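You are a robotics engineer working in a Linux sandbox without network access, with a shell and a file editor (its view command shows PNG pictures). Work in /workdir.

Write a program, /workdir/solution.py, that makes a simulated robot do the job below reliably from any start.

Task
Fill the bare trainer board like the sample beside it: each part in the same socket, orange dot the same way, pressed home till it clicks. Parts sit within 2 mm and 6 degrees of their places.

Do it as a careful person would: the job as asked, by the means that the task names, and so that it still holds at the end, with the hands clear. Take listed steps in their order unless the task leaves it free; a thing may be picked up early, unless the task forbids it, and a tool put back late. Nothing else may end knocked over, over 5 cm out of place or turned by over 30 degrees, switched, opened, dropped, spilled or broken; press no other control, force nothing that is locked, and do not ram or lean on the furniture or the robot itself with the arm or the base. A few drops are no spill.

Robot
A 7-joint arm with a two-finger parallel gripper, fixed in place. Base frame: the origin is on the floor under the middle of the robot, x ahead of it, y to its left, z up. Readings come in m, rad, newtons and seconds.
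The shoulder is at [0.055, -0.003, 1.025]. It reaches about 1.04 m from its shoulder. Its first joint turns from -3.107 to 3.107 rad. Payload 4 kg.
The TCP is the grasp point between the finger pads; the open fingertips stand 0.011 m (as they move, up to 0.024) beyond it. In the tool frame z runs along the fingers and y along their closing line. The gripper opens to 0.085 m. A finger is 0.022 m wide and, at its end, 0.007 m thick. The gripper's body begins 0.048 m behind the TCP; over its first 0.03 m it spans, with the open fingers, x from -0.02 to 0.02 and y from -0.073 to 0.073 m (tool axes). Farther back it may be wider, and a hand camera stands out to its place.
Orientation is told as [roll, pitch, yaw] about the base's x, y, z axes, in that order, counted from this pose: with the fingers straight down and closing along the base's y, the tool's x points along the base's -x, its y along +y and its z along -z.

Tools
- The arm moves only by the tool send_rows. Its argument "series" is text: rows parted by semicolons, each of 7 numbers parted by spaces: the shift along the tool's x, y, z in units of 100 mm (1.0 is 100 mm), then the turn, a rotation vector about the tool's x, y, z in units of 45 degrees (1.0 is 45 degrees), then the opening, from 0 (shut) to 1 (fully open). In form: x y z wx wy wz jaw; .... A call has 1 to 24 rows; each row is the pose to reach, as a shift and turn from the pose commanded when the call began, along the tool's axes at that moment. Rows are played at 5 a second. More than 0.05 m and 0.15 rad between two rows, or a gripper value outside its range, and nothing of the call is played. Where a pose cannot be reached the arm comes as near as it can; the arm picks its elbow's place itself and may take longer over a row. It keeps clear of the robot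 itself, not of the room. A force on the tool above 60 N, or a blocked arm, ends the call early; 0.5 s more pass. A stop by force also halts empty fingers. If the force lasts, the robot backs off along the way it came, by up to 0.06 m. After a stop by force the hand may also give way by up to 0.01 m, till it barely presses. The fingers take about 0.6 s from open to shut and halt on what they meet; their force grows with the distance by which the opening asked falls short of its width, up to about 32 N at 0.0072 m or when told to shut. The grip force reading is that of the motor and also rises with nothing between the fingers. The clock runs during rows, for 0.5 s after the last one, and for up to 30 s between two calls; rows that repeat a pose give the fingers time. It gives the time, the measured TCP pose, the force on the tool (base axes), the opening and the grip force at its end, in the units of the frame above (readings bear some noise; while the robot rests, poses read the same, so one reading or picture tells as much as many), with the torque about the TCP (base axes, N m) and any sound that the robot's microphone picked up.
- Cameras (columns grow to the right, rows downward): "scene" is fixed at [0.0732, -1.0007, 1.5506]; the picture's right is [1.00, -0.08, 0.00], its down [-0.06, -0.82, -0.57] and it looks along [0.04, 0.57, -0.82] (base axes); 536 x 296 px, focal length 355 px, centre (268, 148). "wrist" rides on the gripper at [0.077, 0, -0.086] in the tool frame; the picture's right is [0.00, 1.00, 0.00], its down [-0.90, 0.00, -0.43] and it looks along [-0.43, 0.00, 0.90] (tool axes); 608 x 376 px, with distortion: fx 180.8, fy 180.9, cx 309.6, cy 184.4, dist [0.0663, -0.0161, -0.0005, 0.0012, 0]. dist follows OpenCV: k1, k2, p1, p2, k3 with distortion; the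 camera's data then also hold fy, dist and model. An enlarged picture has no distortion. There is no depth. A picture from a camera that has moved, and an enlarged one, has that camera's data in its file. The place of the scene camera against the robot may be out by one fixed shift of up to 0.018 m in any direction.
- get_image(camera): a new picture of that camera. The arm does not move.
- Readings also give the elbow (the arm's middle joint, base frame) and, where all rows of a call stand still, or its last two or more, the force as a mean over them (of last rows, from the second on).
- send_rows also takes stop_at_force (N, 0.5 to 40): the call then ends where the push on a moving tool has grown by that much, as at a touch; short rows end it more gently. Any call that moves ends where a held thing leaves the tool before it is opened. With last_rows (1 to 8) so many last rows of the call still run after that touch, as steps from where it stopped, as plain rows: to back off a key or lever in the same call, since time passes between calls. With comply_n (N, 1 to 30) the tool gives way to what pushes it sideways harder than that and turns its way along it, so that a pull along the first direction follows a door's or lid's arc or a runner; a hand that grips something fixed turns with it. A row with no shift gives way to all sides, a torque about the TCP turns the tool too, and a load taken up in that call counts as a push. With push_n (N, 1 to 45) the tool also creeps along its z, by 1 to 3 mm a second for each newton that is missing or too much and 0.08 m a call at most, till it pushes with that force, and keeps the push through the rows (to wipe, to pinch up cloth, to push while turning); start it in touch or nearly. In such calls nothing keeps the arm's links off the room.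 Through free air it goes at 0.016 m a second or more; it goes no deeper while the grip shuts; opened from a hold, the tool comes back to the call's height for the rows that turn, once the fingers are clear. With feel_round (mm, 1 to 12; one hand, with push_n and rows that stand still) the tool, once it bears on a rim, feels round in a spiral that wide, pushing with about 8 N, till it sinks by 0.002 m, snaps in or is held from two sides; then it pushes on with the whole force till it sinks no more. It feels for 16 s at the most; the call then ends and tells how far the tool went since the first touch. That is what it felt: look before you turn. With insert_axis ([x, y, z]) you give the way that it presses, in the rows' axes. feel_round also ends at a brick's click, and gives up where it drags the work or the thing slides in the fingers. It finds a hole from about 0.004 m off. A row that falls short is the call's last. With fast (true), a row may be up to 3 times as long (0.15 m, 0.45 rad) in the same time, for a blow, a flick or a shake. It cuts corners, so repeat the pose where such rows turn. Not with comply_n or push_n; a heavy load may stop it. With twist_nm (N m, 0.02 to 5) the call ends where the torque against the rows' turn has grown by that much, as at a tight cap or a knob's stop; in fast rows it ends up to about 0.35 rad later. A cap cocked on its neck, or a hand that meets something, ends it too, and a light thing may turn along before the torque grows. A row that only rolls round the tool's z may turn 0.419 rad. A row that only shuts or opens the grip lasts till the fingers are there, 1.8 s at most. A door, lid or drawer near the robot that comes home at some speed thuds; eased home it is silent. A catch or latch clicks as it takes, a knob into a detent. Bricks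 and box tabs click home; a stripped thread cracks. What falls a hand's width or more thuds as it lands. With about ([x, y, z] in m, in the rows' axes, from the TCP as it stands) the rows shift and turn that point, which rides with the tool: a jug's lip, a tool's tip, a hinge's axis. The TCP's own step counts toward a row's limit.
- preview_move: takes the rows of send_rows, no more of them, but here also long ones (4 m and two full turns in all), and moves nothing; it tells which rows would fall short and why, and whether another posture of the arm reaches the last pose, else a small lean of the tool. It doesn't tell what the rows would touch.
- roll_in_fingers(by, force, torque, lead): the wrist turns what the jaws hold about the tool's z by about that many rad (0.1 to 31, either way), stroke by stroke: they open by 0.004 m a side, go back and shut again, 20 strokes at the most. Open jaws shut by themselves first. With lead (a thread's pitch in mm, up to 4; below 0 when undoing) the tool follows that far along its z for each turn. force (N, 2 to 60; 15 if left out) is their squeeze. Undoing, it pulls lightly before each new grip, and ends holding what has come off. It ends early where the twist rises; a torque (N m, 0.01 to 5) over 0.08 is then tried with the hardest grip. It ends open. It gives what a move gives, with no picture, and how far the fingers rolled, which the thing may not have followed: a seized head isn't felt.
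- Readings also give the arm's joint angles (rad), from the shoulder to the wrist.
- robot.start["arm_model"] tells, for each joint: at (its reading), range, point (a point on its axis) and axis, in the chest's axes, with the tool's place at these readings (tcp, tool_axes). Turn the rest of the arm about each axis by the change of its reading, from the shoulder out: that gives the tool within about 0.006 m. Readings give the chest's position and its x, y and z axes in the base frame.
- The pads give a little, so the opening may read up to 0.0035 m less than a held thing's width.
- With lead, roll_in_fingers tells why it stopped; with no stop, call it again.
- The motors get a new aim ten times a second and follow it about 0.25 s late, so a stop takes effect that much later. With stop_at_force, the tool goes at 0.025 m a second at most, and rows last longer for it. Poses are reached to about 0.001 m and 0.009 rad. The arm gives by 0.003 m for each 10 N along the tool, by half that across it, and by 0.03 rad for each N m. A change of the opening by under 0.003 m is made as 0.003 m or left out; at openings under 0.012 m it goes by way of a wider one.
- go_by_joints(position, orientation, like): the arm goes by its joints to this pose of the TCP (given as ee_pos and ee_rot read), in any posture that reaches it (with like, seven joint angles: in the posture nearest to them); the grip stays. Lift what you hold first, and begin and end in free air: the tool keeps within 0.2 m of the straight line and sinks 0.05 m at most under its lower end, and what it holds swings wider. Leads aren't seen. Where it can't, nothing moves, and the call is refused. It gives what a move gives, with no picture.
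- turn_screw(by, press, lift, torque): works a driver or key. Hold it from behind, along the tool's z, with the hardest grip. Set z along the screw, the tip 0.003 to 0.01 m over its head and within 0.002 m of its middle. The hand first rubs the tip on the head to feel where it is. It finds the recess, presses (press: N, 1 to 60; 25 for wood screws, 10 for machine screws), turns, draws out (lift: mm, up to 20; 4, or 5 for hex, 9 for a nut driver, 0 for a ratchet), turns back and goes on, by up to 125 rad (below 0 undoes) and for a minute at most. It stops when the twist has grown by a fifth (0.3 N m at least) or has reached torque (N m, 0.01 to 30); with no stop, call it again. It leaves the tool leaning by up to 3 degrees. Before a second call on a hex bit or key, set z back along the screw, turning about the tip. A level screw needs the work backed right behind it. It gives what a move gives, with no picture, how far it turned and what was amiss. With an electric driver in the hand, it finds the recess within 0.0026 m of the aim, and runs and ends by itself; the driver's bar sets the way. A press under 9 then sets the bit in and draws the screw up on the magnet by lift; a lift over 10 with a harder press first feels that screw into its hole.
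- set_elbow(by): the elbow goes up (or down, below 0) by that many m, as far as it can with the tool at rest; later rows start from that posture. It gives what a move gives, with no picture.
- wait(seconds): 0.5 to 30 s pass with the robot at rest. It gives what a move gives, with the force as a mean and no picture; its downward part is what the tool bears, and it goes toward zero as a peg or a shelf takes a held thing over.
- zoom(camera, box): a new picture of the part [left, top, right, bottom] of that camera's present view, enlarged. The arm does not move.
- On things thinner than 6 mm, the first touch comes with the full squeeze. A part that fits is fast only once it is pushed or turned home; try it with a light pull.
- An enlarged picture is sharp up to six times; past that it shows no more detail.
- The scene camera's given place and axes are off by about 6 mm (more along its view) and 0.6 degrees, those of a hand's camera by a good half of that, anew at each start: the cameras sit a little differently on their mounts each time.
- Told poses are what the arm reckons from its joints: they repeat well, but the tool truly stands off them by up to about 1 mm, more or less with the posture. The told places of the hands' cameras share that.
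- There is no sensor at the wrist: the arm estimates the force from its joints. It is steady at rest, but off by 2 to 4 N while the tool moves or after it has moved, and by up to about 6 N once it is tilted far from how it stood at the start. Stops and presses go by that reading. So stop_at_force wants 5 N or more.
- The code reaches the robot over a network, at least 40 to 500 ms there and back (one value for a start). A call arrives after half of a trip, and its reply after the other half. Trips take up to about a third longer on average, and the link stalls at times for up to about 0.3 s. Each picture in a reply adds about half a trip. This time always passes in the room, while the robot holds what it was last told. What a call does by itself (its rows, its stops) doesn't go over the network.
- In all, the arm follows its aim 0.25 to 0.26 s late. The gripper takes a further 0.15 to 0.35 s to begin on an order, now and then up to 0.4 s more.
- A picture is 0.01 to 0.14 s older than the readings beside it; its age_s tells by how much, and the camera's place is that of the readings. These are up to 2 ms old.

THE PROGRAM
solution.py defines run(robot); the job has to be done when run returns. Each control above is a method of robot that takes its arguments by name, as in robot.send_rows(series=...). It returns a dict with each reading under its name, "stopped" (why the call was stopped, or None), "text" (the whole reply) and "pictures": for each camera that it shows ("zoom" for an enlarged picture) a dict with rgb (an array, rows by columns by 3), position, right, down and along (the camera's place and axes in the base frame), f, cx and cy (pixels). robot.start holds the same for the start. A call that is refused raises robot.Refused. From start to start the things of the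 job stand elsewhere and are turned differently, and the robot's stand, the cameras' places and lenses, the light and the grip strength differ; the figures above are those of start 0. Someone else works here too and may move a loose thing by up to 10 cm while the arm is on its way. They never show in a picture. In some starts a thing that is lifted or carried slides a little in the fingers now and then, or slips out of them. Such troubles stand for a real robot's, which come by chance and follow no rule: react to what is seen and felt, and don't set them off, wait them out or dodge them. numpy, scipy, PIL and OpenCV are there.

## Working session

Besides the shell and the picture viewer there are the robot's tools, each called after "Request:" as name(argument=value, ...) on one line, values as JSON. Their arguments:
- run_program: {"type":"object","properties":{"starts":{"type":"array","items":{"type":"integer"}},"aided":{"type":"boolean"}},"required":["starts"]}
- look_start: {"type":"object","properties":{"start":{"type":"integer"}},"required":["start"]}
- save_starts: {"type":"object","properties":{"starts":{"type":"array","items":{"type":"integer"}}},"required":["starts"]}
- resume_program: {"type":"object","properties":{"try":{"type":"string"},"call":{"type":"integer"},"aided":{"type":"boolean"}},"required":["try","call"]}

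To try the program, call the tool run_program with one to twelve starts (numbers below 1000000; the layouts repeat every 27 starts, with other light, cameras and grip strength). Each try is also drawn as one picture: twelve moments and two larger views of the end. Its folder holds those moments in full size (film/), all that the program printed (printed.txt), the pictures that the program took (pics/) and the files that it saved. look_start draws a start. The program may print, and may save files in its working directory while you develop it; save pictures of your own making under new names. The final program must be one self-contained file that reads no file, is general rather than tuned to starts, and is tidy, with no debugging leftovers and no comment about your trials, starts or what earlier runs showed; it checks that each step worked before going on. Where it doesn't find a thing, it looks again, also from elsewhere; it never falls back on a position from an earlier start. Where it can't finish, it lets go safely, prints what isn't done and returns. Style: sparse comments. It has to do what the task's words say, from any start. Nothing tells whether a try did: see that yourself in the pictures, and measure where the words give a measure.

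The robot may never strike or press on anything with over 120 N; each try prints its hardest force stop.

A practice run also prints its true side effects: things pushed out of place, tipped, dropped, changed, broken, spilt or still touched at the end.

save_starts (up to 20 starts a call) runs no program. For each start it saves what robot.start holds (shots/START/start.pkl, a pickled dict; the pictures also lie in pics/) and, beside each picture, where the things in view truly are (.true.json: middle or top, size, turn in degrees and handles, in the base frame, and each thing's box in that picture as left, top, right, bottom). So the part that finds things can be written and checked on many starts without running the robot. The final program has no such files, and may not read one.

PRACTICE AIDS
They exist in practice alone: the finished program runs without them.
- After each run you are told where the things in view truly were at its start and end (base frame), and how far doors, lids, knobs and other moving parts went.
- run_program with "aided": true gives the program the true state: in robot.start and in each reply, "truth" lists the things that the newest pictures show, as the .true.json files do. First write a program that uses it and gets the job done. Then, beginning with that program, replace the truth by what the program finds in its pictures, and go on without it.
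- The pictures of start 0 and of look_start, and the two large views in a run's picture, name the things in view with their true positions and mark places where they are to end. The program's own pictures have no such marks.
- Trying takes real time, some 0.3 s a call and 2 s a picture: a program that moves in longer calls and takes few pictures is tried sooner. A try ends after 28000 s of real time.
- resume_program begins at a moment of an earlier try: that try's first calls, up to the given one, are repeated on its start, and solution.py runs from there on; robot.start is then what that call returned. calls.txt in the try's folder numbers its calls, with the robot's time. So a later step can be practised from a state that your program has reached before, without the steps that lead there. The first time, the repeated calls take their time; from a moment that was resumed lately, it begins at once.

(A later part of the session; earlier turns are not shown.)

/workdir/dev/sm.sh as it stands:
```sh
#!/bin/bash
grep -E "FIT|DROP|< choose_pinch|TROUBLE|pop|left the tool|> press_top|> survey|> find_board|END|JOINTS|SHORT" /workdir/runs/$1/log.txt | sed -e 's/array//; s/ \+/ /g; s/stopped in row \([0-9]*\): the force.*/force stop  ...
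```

Request:
run_program(starts=[3,5,7,36,38,40], aided=true)

```text
start 3: the program ran to its end; ended at 913 s after 534 calls; force stops 0; side effects: none; picture: runs/018_start3/film.png
truly, at the start (base frame, m): white ceramic chip middle [0.219, -0.47, 0.766], turned -81.0 degrees; purple boot chip middle [0.211, -0.397, 0.766], turned 91.0 degrees; black carrier chip middle [0.153, -0.431, 0.766], turned 54.0 degrees; battery module middle [0.059, -0.579, 0.767], turned -113.0 degrees; lamp bar middle [0.111, -0.577, 0.767], turned -120.0 degrees; clock oscillator middle [0.163, -0.694, 0.767], turned 104.0 degrees; switch block middle [0.16, -0.385, 0.767], turned -43.0 degrees; tape relay middle [0.169, -0.566, 0.767], turned -24.0 degrees; digit display middle [0.179, -0.649, 0.767], turned -140.0 degrees; digit display middle [0.15, -0.475, 0.767], turned -61.0 degrees; finished sample board middle [-0.137, -0.499, 0.776], turned 177.0 degrees; bare trainer board middle [0.04, -0.485, 0.771], turned 180.0 degrees; dead logic chip middle [-0.11, -0.649, 0.768], turned -173.0 degrees; dead logic chip middle [-0.09, -0.647, 0.768], turned -179.0 degrees; scrap tray middle [-0.09, -0.645, 0.77], turned 180.0 degrees; dead logic chip middle [-0.07, -0.645, 0.768], turned 175.0 degrees
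truly, at the end (base frame, m): white ceramic chip middle [0.092, -0.509, 0.784], turned 180.0 degrees; purple boot chip middle [0.057, -0.515, 0.784], turned -180.0 degrees; black carrier chip middle [0.022, -0.517, 0.784], turned -180.0 degrees; battery module middle [-0.012, -0.525, 0.785], turned 180.0 degrees; lamp bar middle [-0.012, -0.487, 0.785], turned 180.0 degrees; clock oscillator middle [0.096, -0.449, 0.785], turned 180.0 degrees; switch block middle [0.069, -0.449, 0.785], turned -180.0 degrees; tape relay middle [0.042, -0.449, 0.785], turned -180.0 degrees; digit display middle [-0.014, -0.449, 0.785], turned 180.0 degrees; digit display middle [0.014, -0.449, 0.785], turned 180.0 degrees; bare trainer board middle [0.04, -0.485, 0.771], turned -180.0 degrees; flux brush middle [0.04, -0.619, 0.766], turned -180.0 degrees; finished sample board middle [-0.137, -0.499, 0.776], turned 177.0 degrees; scrap tray middle [-0.09, -0.645, 0.77], turned 180.0 degrees; glass dish middle [-0.19, -0.66, 0.772], turned 180.0 degrees; adapter board middle [-0.13, -0.73, 0.765], turned -172.0 degrees
Done: all parts are in place and have clicked home.

start 5: the program ran to its end; ended at 1110 s after 577 calls; force stops 0; side effects: none; picture: runs/018_start5/film.png
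truly, at the start (base frame, m): white ceramic chip middle [0.309, -0.671, 0.766], turned 4.0 degrees; purple boot chip middle [0.146, -0.491, 0.766], turned -99.0 degrees; black carrier chip middle [0.296, -0.573, 0.766], turned 84.0 degrees; battery module middle [0.268, -0.527, 0.767], turned -106.0 degrees; lamp bar middle [0.35, -0.626, 0.767], turned 123.0 degrees; clock oscillator middle [0.394, -0.481, 0.767], turned 119.0 degrees; switch block middle [0.48, -0.562, 0.767], turned -122.0 degrees; tape relay middle [0.289, -0.776, 0.767], turned 3.0 degrees; digit display middle [0.412, -0.527, 0.767], turned 77.0 degrees; digit display middle [0.456, -0.511, 0.767], turned 117.0 degrees; finished sample board middle [-0.051, -0.6, 0.776], turned 175.0 degrees; bare trainer board middle [0.14, -0.585, 0.771], turned 180.0 degrees; dead logic chip middle [-0.01, -0.749, 0.768], turned -173.0 degrees; dead logic chip middle [0.01, -0.747, 0.768], turned -179.0 degrees; scrap tray middle [0.01, -0.745, 0.77], turned 180.0 degrees; dead logic chip middle [0.03, -0.745, 0.768], turned 175.0 degrees
truly, at the end (base frame, m): white ceramic chip middle [0.192, -0.609, 0.784], turned 180.0 degrees; purple boot chip middle [0.157, -0.615, 0.784], turned -180.0 degrees; black carrier chip middle [0.122, -0.617, 0.784], turned 180.0 degrees; battery module middle [0.088, -0.625, 0.785], turned 180.0 degrees; lamp bar middle [0.088, -0.587, 0.785], turned -180.0 degrees; clock oscillator middle [0.196, -0.549, 0.785], turned -180.0 degrees; switch block middle [0.169, -0.549, 0.785], turned 180.0 degrees; tape relay middle [0.142, -0.549, 0.785], turned -180.0 degrees; digit display middle [0.086, -0.549, 0.785], turned 180.0 degrees; digit display middle [0.114,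 -0.549, 0.785], turned 180.0 degrees; bare trainer board middle [0.14, -0.585, 0.771], turned 180.0 degrees; flux brush middle [0.14, -0.719, 0.766], turned 180.0 degrees; finished sample board middle [-0.051, -0.6, 0.776], turned 175.0 degrees; scrap tray middle [0.01, -0.745, 0.77], turned 180.0 degrees; glass dish middle [-0.09, -0.76, 0.772], turned 180.0 degrees; adapter board middle [-0.03, -0.83, 0.765], turned -172.0 degrees
Done: all parts are in place and have clicked home.

start 7: the program ran to its end; ended at 1283 s after 709 calls; force stops 0; side effects: none; picture: runs/018_start7/film.png
truly, at the start (base frame, m): white ceramic chip middle [0.272, -0.679, 0.766], turned -48.0 degrees; purple boot chip middle [0.184, -0.621, 0.766], turned 10.0 degrees; black carrier chip middle [0.345, -0.601, 0.766], turned -49.0 degrees; battery module middle [0.242, -0.564, 0.767], turned -150.0 degrees; lamp bar middle [0.157, -0.685, 0.767], turned -145.0 degrees; clock oscillator middle [0.269, -0.612, 0.767], turned 55.0 degrees; switch block middle [0.208, -0.518, 0.767], turned -66.0 degrees; tape relay middle [0.386, -0.532, 0.767], turned 47.0 degrees; digit display middle [0.203, -0.713, 0.767], turned -96.0 degrees; digit display middle [0.283, -0.556, 0.767], turned -70.0 degrees
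truly, at the end (base frame, m): white ceramic chip middle [0.092, -0.609, 0.784], turned 180.0 degrees; purple boot chip middle [0.057, -0.615, 0.784], turned 180.0 degrees; black carrier chip middle [0.022, -0.617, 0.784], turned -180.0 degrees; battery module middle [-0.012, -0.625, 0.785], turned 180.0 degrees; lamp bar middle [-0.012, -0.587, 0.785], turned 180.0 degrees; clock oscillator middle [0.096, -0.549, 0.785], turned -180.0 degrees; switch block middle [0.069, -0.549, 0.785], turned -180.0 degrees; tape relay middle [0.042, -0.549, 0.785], turned 180.0 degrees; digit display middle [0.014, -0.549, 0.785], turned 180.0 degrees; digit display middle [-0.014, -0.549, 0.785], turned 180.0 degrees; bare trainer board middle [0.04, -0.585, 0.771], turned 180.0 degrees; flux brush middle [0.04, -0.719, 0.766], turned 180.0 degrees; finished sample board middle [-0.137, -0.59, 0.776], turned -171.0 degrees; dead logic chip middle [-0.09, -0.747, 0.768], turned -179.0 degrees; scrap tray middle [-0.09, -0.745, 0.77], turned 180.0 degrees; glass dish middle [-0.19, -0.76, 0.772], turned 180.0 degrees
Done: all parts are in place and have clicked home.

start 36: the program ran to its end; ended at 893 s after 525 calls; force stops 0; side effects: none; picture: runs/018_start36/film.png
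truly, at the start (base frame, m): white ceramic chip middle [0.288, -0.692, 0.766], turned 102.0 degrees; purple boot chip middle [0.274, -0.509, 0.766], turned 138.0 degrees; black carrier chip middle [0.21, -0.67, 0.766], turned 81.0 degrees; battery module middle [0.266, -0.572, 0.767], turned -47.0 degrees; lamp bar middle [0.399, -0.555, 0.767], turned 60.0 degrees; clock oscillator middle [0.354, -0.468, 0.767], turned 31.0 degrees; switch block middle [0.284, -0.623, 0.767], turned 55.0 degrees; tape relay middle [0.216, -0.596, 0.767], turned -10.0 degrees; digit display middle [0.358, -0.571, 0.767], turned -140.0 degrees; digit display middle [0.378, -0.515, 0.767], turned -54.0 degrees; finished sample board middle [-0.1, -0.519, 0.776], turned -180.0 degrees; bare trainer board middle [0.09, -0.535, 0.771], turned 180.0 degrees
truly, at the end (base frame, m): white ceramic chip middle [0.142, -0.559, 0.784], turned 180.0 degrees; purple boot chip middle [0.107, -0.565, 0.784], turned 180.0 degrees; black carrier chip middle [0.072, -0.567, 0.784], turned 180.0 degrees; battery module middle [0.038, -0.575, 0.785], turned 180.0 degrees; lamp bar middle [0.038, -0.537, 0.785], turned -180.0 degrees; clock oscillator middle [0.146, -0.499, 0.785], turned -180.0 degrees; switch block middle [0.119, -0.499, 0.785], turned 180.0 degrees; tape relay middle [0.092, -0.499, 0.785], turned 180.0 degrees; digit display middle [0.036, -0.499, 0.785], turned 180.0 degrees; digit display middle [0.052, -0.532, 0.783], turned -171.0 degrees; bare trainer board middle [0.09, -0.535, 0.771], turned 180.0 degrees; flux brush middle [0.09, -0.669, 0.766], turned 180.0 degrees; finished sample board middle [-0.1, -0.519, 0.776], turned -180.0 degrees; scrap tray middle [-0.04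, -0.695, 0.77], turned 180.0 degrees; glass dish middle [-0.14, -0.71, 0.772], turned 180.0 degrees; adapter board middle [-0.08, -0.78, 0.765], turned -172.0 degrees
Not done: not in place: digit display

start 38: the program ran to its end; ended at 1222 s after 681 calls; force stops 0; side effects: none; picture: runs/018_start38/film.png
truly, at the start (base frame, m): white ceramic chip middle [0.156, -0.594, 0.766], turned -82.0 degrees; purple boot chip middle [0.287, -0.563, 0.766], turned 58.0 degrees; black carrier chip middle [0.156, -0.647, 0.766], turned 124.0 degrees; battery module middle [0.1, -0.549, 0.767], turned 3.0 degrees; lamp bar middle [0.209, -0.652, 0.767], turned -121.0 degrees; clock oscillator middle [0.232, -0.78, 0.767], turned -179.0 degrees; switch block middle [0.187, -0.492, 0.767], turned 114.0 degrees; tape relay middle [0.107, -0.673, 0.767], turned -121.0 degrees; digit display middle [0.255, -0.662, 0.767], turned 164.0 degrees; digit display middle [0.127, -0.502, 0.767], turned 84.0 degrees; bare trainer board middle [-0.01, -0.585, 0.771], turned 180.0 degrees; flux brush middle [-0.01, -0.719, 0.766], turned 180.0 degrees; finished sample board middle [-0.203, -0.576, 0.776], turned -180.0 degrees
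truly, at the end (base frame, m): white ceramic chip middle [0.042, -0.609, 0.784], turned 180.0 degrees; purple boot chip middle [0.007, -0.615, 0.784], turned 180.0 degrees; black carrier chip middle [-0.028, -0.617, 0.784], turned -180.0 degrees; battery module middle [-0.062, -0.625, 0.785], turned 180.0 degrees; lamp bar middle [-0.062, -0.587, 0.785], turned -180.0 degrees; clock oscillator middle [0.046, -0.549, 0.785], turned 180.0 degrees; switch block middle [0.019, -0.549, 0.785], turned -180.0 degrees; tape relay middle [-0.008, -0.549, 0.785], turned 180.0 degrees; digit display middle [-0.064, -0.549, 0.785], turned -180.0 degrees; digit display middle [-0.036, -0.549, 0.785], turned 180.0 degrees; bare trainer board middle [-0.01, -0.585, 0.771], turned -180.0 degrees; flux brush middle [-0.01, -0.719, 0.766], turned 180.0 degrees; finished sample board middle [-0.203, -0.576, 0.776], turned -180.0 degrees; scrap tray middle [-0.14, -0.745, 0.77], turned 180.0 degrees; glass dish middle [-0.24, -0.76, 0.772], turned 180.0 degrees; adapter board middle [-0.18, -0.83, 0.765], turned -172.0 degrees
Done: all parts are in place and have clicked home.

start 40: the program ran to its end; ended at 823 s after 530 calls; force stops 0; side effects: none; picture: runs/018_start40/film.png
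truly, at the start (base frame, m): white ceramic chip middle [0.311, -0.487, 0.766], turned 96.0 degrees; purple boot chip middle [0.382, -0.396, 0.766], turned 107.0 degrees; black carrier chip middle [0.137, -0.676, 0.766], turned 153.0 degrees; battery module middle [0.328, -0.611, 0.767], turned 98.0 degrees; lamp bar middle [0.268, -0.609, 0.767], turned 124.0 degrees; clock oscillator middle [0.238, -0.41, 0.767], turned 97.0 degrees; switch block middle [0.414, -0.529, 0.767], turned -154.0 degrees; tape relay middle [0.175, -0.577, 0.767], turned 4.0 degrees; digit display middle [0.224, -0.531, 0.767], turned -120.0 degrees; digit display middle [0.337, -0.44, 0.767], turned -83.0 degrees; bare trainer board middle [0.09, -0.485, 0.771], turned 180.0 degrees; flux brush middle [0.09, -0.619, 0.766], turned 180.0 degrees; finished sample board middle [-0.102, -0.457, 0.776], turned 177.0 degrees; dead logic chip middle [-0.02, -0.645, 0.768], turned 175.0 degrees; dead logic chip middle [-0.04, -0.647, 0.768], turned -179.0 degrees; scrap tray middle [-0.04, -0.645, 0.77], turned 180.0 degrees
truly, at the end (base frame, m): white ceramic chip middle [0.142, -0.509, 0.784], turned 180.0 degrees; purple boot chip middle [0.107, -0.515, 0.784], turned 180.0 degrees; black carrier chip middle [0.072, -0.517, 0.784], turned 179.0 degrees; battery module middle [0.038, -0.525, 0.785], turned 180.0 degrees; lamp bar middle [0.038, -0.487, 0.785], turned 180.0 degrees; clock oscillator middle [0.146, -0.449, 0.785], turned 180.0 degrees; switch block middle [0.119, -0.449, 0.785], turned 180.0 degrees; tape relay middle [0.092, -0.449, 0.785], turned 180.0 degrees; digit display middle [0.036, -0.449, 0.785], turned 179.0 degrees; digit display middle [0.064, -0.449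, 0.785], turned 179.0 degrees; bare trainer board middle [0.09, -0.485, 0.771], turned 180.0 degrees; flux brush middle [0.09, -0.619, 0.766], turned 180.0 degrees; finished sample board middle [-0.102, -0.457, 0.776], turned 177.0 degrees; scrap tray middle [-0.04, -0.645, 0.77], turned 180.0 degrees; glass dish middle [-0.14, -0.66, 0.772], turned 180.0 degrees; adapter board middle [-0.08, -0.73, 0.765], turned -172.0 degrees
Done: all parts are in place and have clicked home.
```

```bash
cd /workdir/dev; for s in 36 3 5 7 38 40; do echo == $s; ./sm.sh 018_start$s 175 | grep -v "SHORT\|forced drop\|survey call [34]" | sed 's/onboard/ob/; s/held.*//' | head -22; done
```

```text
== 36
 283.2 DROP purple chip lean 0.0
 323.2 FIT purpl@P([ 183. -538.6 771.6] y-8.1 t4.5) score 0.64 ob [ 91.5 -2.5 -14.5] ('err', ([0.3, 0.4, 1.4]), 'true tilt', 0, 'yaw', 171.0)
 476.1 DROP digit display lean 45.0
 517.7 FIT digit@P([ 49.4 -532.2 781.2] y-170.1 t109.6) score 0.71 ob [-38. 4. 1.1] ('err', ([ 2.1, 0.2, -0.1]), 'true tilt', 180, 'yaw', -171.0)
 517.7 < choose_pinch G(cinf qNone openNone 
 517.7 TROUBLE the fingers cannot get at the digit display
 545.5 DROP white chip lean 0.0
 582.4 FIT white@P([ 234.9 -644.3 771.3] y-52.7 t13.1) score 0.49 ob [ 143.2 -109.6 -14.7] ('err', ([ 0.4, -0.1, 1.2]), 'true tilt', 0, 'yaw', 126.0)
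 582.4 < choose_pinch G(c0.2 q(1, -1) open61.0 
 734.1 FIT digit@P([ 49.5 -532.2 781. ] y-170.7 t109.5) score 0.69 ob [-37.5 3.9 0.9] ('err', ([ 2.2, 0.2, -0.3]), 'true tilt', 180, 'yaw', -171.0)
 734.1 < choose_pinch G(cinf qNone openNone 
 734.1 TROUBLE the fingers cannot get at the digit display
 781.7 FIT digit@P([ 49.5 -532.3 781. ] y9.2 t109.6) score 0.69 ob [-37.4 3.8 0.8] ('err', ([ 2.2, 0.1, -0.3]), 'true tilt', 180, 'yaw', -171.0)
 781.7 < choose_pinch G(cinf qNone openNone 
 781.7 TROUBLE the fingers cannot get at the digit display
 830.7 FIT digit@P([ 49.5 -532.2 781.1] y-170.8 t108.0) score 0.69 ob [-37.4 3.9 0.8] ('err', ([ 2.2, 0.2, -0.4]), 'true tilt', 180, 'yaw', -171.0)
 830.7 < choose_pinch G(cinf qNone openNone 
 830.7 TROUBLE the fingers cannot get at the digit display
 879.1 FIT digit@P([ 49.4 -532.1 781. ] y-171.6 t110.1) score 0.72 ob [-37.6 3.9 0.8] ('err', ([ 2.1, 0.2, -0.3]), 'true tilt', 180, 'yaw', -171.0)
 879.1 < choose_pinch G(cinf qNone openNone 
 879.1 TROUBLE the fingers cannot get at the digit display
 892.4 END real 1366 s, cpu 99, calls 525 clicks 9
== 3
 360.1 DROP oscillator lean 0.0
 400.2 FIT oscil@P([ 118.4 -558. 773.8] y-27.9 t15.3) score 0.39 ob [ 78.7 -72.9 -13.3] ('err', ([ 0.6, -0.5, 2. ]), 'true tilt', 0, 'yaw', 152.0)
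 400.2 < choose_pinch G(c17.5 q(0, 1) open22.1 
 483.6 FIT oscil@P([ 191.2 -507.2 773.4] y123.0 t13.8) score 0.55 ob [150.7 -20.3 -13.7] ('err', ([14.8, 77.9, 1.5]), 'true tilt', 0, 'yaw', -58.0)
 483.6 < choose_pinch G(c1.9 q(0, -1) open24.7 
 563.5 FIT oscil@P([ 200.5 -508.9 774.4] y-52.1 t9.6) score 0.54 ob [159.9 -23.6 -12.8] ('err', ([24.1, 74.5, 2.4]), 'true tilt', 0, 'yaw', -58.0)
 633.3 DROP digit display lean 0.0
 674.6 FIT digit@P([ 94.8 -504.7 785.4] y-0.0 t145.3) score 0.09 ob [ 51.1 -19. 7.3] ('err', ([-69. , -67.7, 22.5]), 'true tilt', 0, 'yaw', 145.0)
 720.2 FIT digit@P([ 94.1 -504.4 785.2] y0.5 t148.7) score 0.07 ob [ 50.7 -18.8 7.2] ('err', ([-69.4, -67.5, 22.5]), 'true tilt', 0, 'yaw', 145.0)
 793.7 FIT digit@P([ 162.1 -436.6 773. ] y-35.2 t4.0) score 0.60 ob [120.6 49.4 -14.2] ('err', ([0.7, 0.5, 1.1]), 'true tilt', 0, 'yaw', 145.0)
 913.3 END real 1375 s, cpu 85, calls 534 clicks 10
== 5
 194.6 DROP black chip lean 45.0
 238.8 FIT black@P([ 112.7 -691.5 762.9] y172.4 t151.9) score 0.73 ob [ -27.2 -106.4 -14.6] ('err', ([-0.3, -1.7, 0.7]), 'true tilt', 180, 'yaw', 171.0)
 238.8 < choose_pinch G(c9.6 q(0, 1) open31.4 
 336.7 FIT black@P([ 324.9 -540.2 775.3] y125.4 t88.5) score 0.39 ob [185.4 48.5 -6.1] ('err', ([-0.9, -1.6, -0.8]), 'true tilt', 90, 'yaw', -43.0)
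 336.7 < choose_pinch G(c2.0 q(0, 1) open28.4 
 422.1 FIT black@P([ 343. -524.6 770. ] y-101.8 t2.1) score 0.74 ob [201.4 60.5 -15.5] ('err', ([ 1.1, 0.4, -0.2]), 'true tilt', 0, 'yaw', 78.0)
 453.4 DROP purple chip lean 0.0
 501.8 FIT purpl@P([ 157.1 -565.5 790.8] y9.7 t7.3) score 0.79 ob [14.9 20. 5.3] ('err', ([ 0.7, -0.3, 1.6]), 'true tilt', 12, 'yaw', -168.0)
 501.8 < choose_pinch G(c0.9 q(1, -1) open46.8 
 587.5 FIT purpl@P([ 261.2 -582.4 771. ] y-144.0 t3.3) score 0.71 ob [119.6 2.9 -14.6] ('err', ([ 0.4, -0.3, 0.7]), 'true tilt', 0, 'yaw', 36.0)
 657.0 DROP battery module lean 0.0
 702.7 FIT batte@P([ 127.3 -568. 789.5] y-151.5 t2.0) score 0.89 ob [-14.5 17.6 3.2] ('err', ([ 1.2, -0.1, 1.5]), 'true tilt', 0, 'yaw', 30.0)
 702.7 < choose_pinch G(c0.0 q(1, 1) open31.2 
1109.5 END real 1693 s, cpu 80, calls 577 clicks 10
== 7
 141.4 DROP lamp bar lean 0.0
 183.8 FIT lamp @P([ 20.1 -625.2 787.2] y29.1 t92.5) score 0.70 ob [-17.4 -37.5 5.7] ('err', ([-0.6, 0.2, -0.6]), 'true tilt', 90, 'yaw', -85.0)
 183.8 < choose_pinch G(c1.7 q(1, 1) open35.5 
 263.6 FIT lamp @P([ 167.1 -550.5 772.2] y29.0 t4.0) score 0.69 ob [125. 34.8 -14.5] ('err', ([0.9, 0.3, 0.2]), 'true tilt', 0, 'yaw', -150.0)
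 296.4 DROP white chip lean 0.0
 340.7 FIT white@P([ 136. -682.3 771. ] y45.8 t11.0) score 0.54 ob [ 94.9 -96.3 -14.8] ('err', ([-0.4, 0.2, 0.9]), 'true tilt', 0, 'yaw', -136.0)
 417.6 DROP black chip lean 0.0
 533.0 FIT black@P([ 222.7 -555.7 763.4] y18.2 t151.3) score 0.71 ob [178.9 29.4 -14.6] ('err', ([1.8, 0.7, 1.1]), 'true tilt', 180, 'yaw', 16.0)
 533.0 < choose_pinch G(c7.0 q(1, -1) open40.8 
 617.7 FIT black@P([ 270.7 -508.6 768.9] y109.7 t92.5) score -0.01 ob [227.2 81.2 -12.7] ('err', ([-64.7, 21.4, 0. ]), 'true tilt', 90, 'yaw', 67.0)
 641.5 FIT black@P([ 332.6 -531.2 769. ] y-110.5 t90.7) score 0.61 ob [292.1 58.7 -12.7] ('err', ([ 0.1, -1.3, 0. ]), 'true tilt', 90, 'yaw', 67.0)
 641.5 < choose_pinch G(c1.5 q(1, -1) open40.9 
 717.5 FIT black@P([ 328.3 -529.9 770.2] y-114.8 t8.4) score 0.75 ob [286.6 56.6 -15.7] ('err', ([ 0.6, -0.3, 0. ]), 'true tilt', 0, 'yaw', 66.0)
 827.4 DROP switch block lean 0.0
 866.5 FIT switc@P([ 178.1 -526.1 771.9] y93.8 t6.1) score 0.65 ob [136. 59.7 -14.7] ('err', ([ 0.9, 0.4, -0. ]), 'true tilt', 0, 'yaw', -86.0)
1028.8 DROP purple chip lean 0.0
1076.5 FIT purpl@P([ 90. -615.8 801. ] y46.4 t4.4) score 0.63 ob [ 47.9 -30.9 15.1] ('err', ([ 0.7, -0. , 0.8]), 'true tilt', 0, 'yaw', -134.0)
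1076.5 < choose_pinch G(c0.1 q(1, -1) open45.8 
1283.0 END real 1945 s, cpu 111, calls 709 clicks 10
== 38
 141.0 DROP battery module lean 0.0
 190.2 FIT batte@P([ -29.4 -609.4 794.8] y40.7 t2.2) score 0.94 ob [-21.1 -23.6 8.2] ('err', ([ 0.7, -0.3, 1.8]), 'true tilt', 0, 'yaw', -140.0)
 190.2 < choose_pinch G(c0.0 q(1, 1) open31.2 
 247.8 DROP relay lean 45.0
 286.6 FIT relay@P([ -29.8 -575.8 782. ] y-10.5 t92.6) score 0.77 ob [-16.7 8.9 0.7] ('err', ([-0.8, 0.3, -0.8]), 'true tilt', 90, 'yaw', 60.0)
 286.6 < choose_pinch G(c2.7 q(1, 1) open30.9 
 368.8 FIT relay@P([ 152.3 -541.6 765.9] y31.4 t92.7) score 0.79 ob [164.7 46.8 -15.5] ('err', ([2.6, 1. , 0.1]), 'true tilt', 90, 'yaw', -135.0)
 368.8 < choose_pinch G(c1.7 q(1, 1) open30.8 
 446.6 FIT relay@P([ 112. -550.6 759.9] y-156.3 t180.0) score 0.83 ob [120.1 35.1 -16.7] ('err', ([ 1. , 0.4, -2.1]), 'true tilt', 180, 'yaw', 24.0)
 446.6 < choose_pinch G(c7.9 q(0, -1) open22.0 
 466.6 TROUBLE the fingers did not close on the relay
 515.3 FIT relay@P([ 91.8 -638.4 759.9] y-154.0 t179.9) score 0.86 ob [ 99.9 -52.7 -16.7] ('err', ([ 0.8, 0.6, -2.1]), 'true tilt', 180, 'yaw', 25.0)
 515.3 < choose_pinch G(c8.0 q(1, 1) open30.8 
 599.1 FIT relay@P([ 139.7 -550.7 766. ] y-150.2 t90.3) score 0.83 ob [152.1 37.5 -15.5] ('err', ([-1. , -0.3, 0.1]), 'true tilt', 90, 'yaw', 28.0)
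 599.1 < choose_pinch G(c1.5 q(1, -1) open30.9 
 674.9 FIT relay@P([ 103.2 -563.1 772.7] y-135.9 t0.2) score 0.86 ob [111.4 22.6 -13.8] ('err', ([ 0.2, -0.1, 0.7]), 'true tilt', 0, 'yaw', 44.0)
 783.7 DROP purple chip lean 0.0
 826.4 FIT purpl@P([ 172.4 -607.4 768.5] y-75.2 t94.5) score 0.57 ob [179.3 -17.4 -12.7] ('err', ([ 1.3, -1.3, -0.2]), 'true tilt', 90, 'yaw', 101.0)
 826.4 < choose_pinch G(c2.5 q(1, -1) open45.9 
 904.3 FIT purpl@P([ 277. -559.1 771. ] y-138.9 t8.0) score 0.79 ob [285.4 27.5 -14.8] ('err', ([0.5, 0.3, 0.8]), 'true tilt', 0, 'yaw', 41.0)
1222.2 END real 1770 s, cpu 106, calls 681 clicks 10
== 40
 255.0 DROP battery module lean 0.0
 294.3 FIT batte@P([ 117.1 -589.5 770.5] y-145.7 t90.1) score 0.76 ob [ 21.6 -104.4 -11. ] ('err', ([ 1.2, 0.6, -0.5]), 'true tilt', 90, 'yaw', -79.0)
 294.3 < choose_pinch G(c3.2 q(0, -1) open28.1 
 366.0 FIT batte@P([ 280.5 -552.7 771.3] y71.3 t1.5) score 0.40 ob [189.7 -65.3 -15.2] ('err', ([-0.4, 0.3, -0.7]), 'true tilt', 0, 'yaw', -108.0)
 397.5 DROP switch block lean 45.0
 438.0 FIT switc@P([ 118.2 -473.3 789.1] y-3.2 t7.1) score 0.90 ob [26.4 13.4 2.7] ('err', ([-0. , 0.3, 1.2]), 'true tilt', 0, 'yaw', 179.0)
 438.0 < choose_pinch G(c1.2 q(0, -1) open22.8 
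 507.2 FIT switc@P([ 227.2 -468.7 772.5] y-50.2 t5.3) score 0.75 ob [135.7 18.7 -14. ] ('err', ([0.3, 0.8, 0.5]), 'true tilt', 0, 'yaw', 130.0)
 536.0 DROP white chip lean 0.0
 573.6 FIT white@P([ 202.3 -500.2 770.9] y-26.4 t0.2) score 0.48 ob [111. -13.4 -14.8] ('err', ([0.3, 0.8, 0.7]), 'true tilt', 0, 'yaw', 154.0)
 823.0 END real 1327 s, cpu 82, calls 530 clicks 10
```

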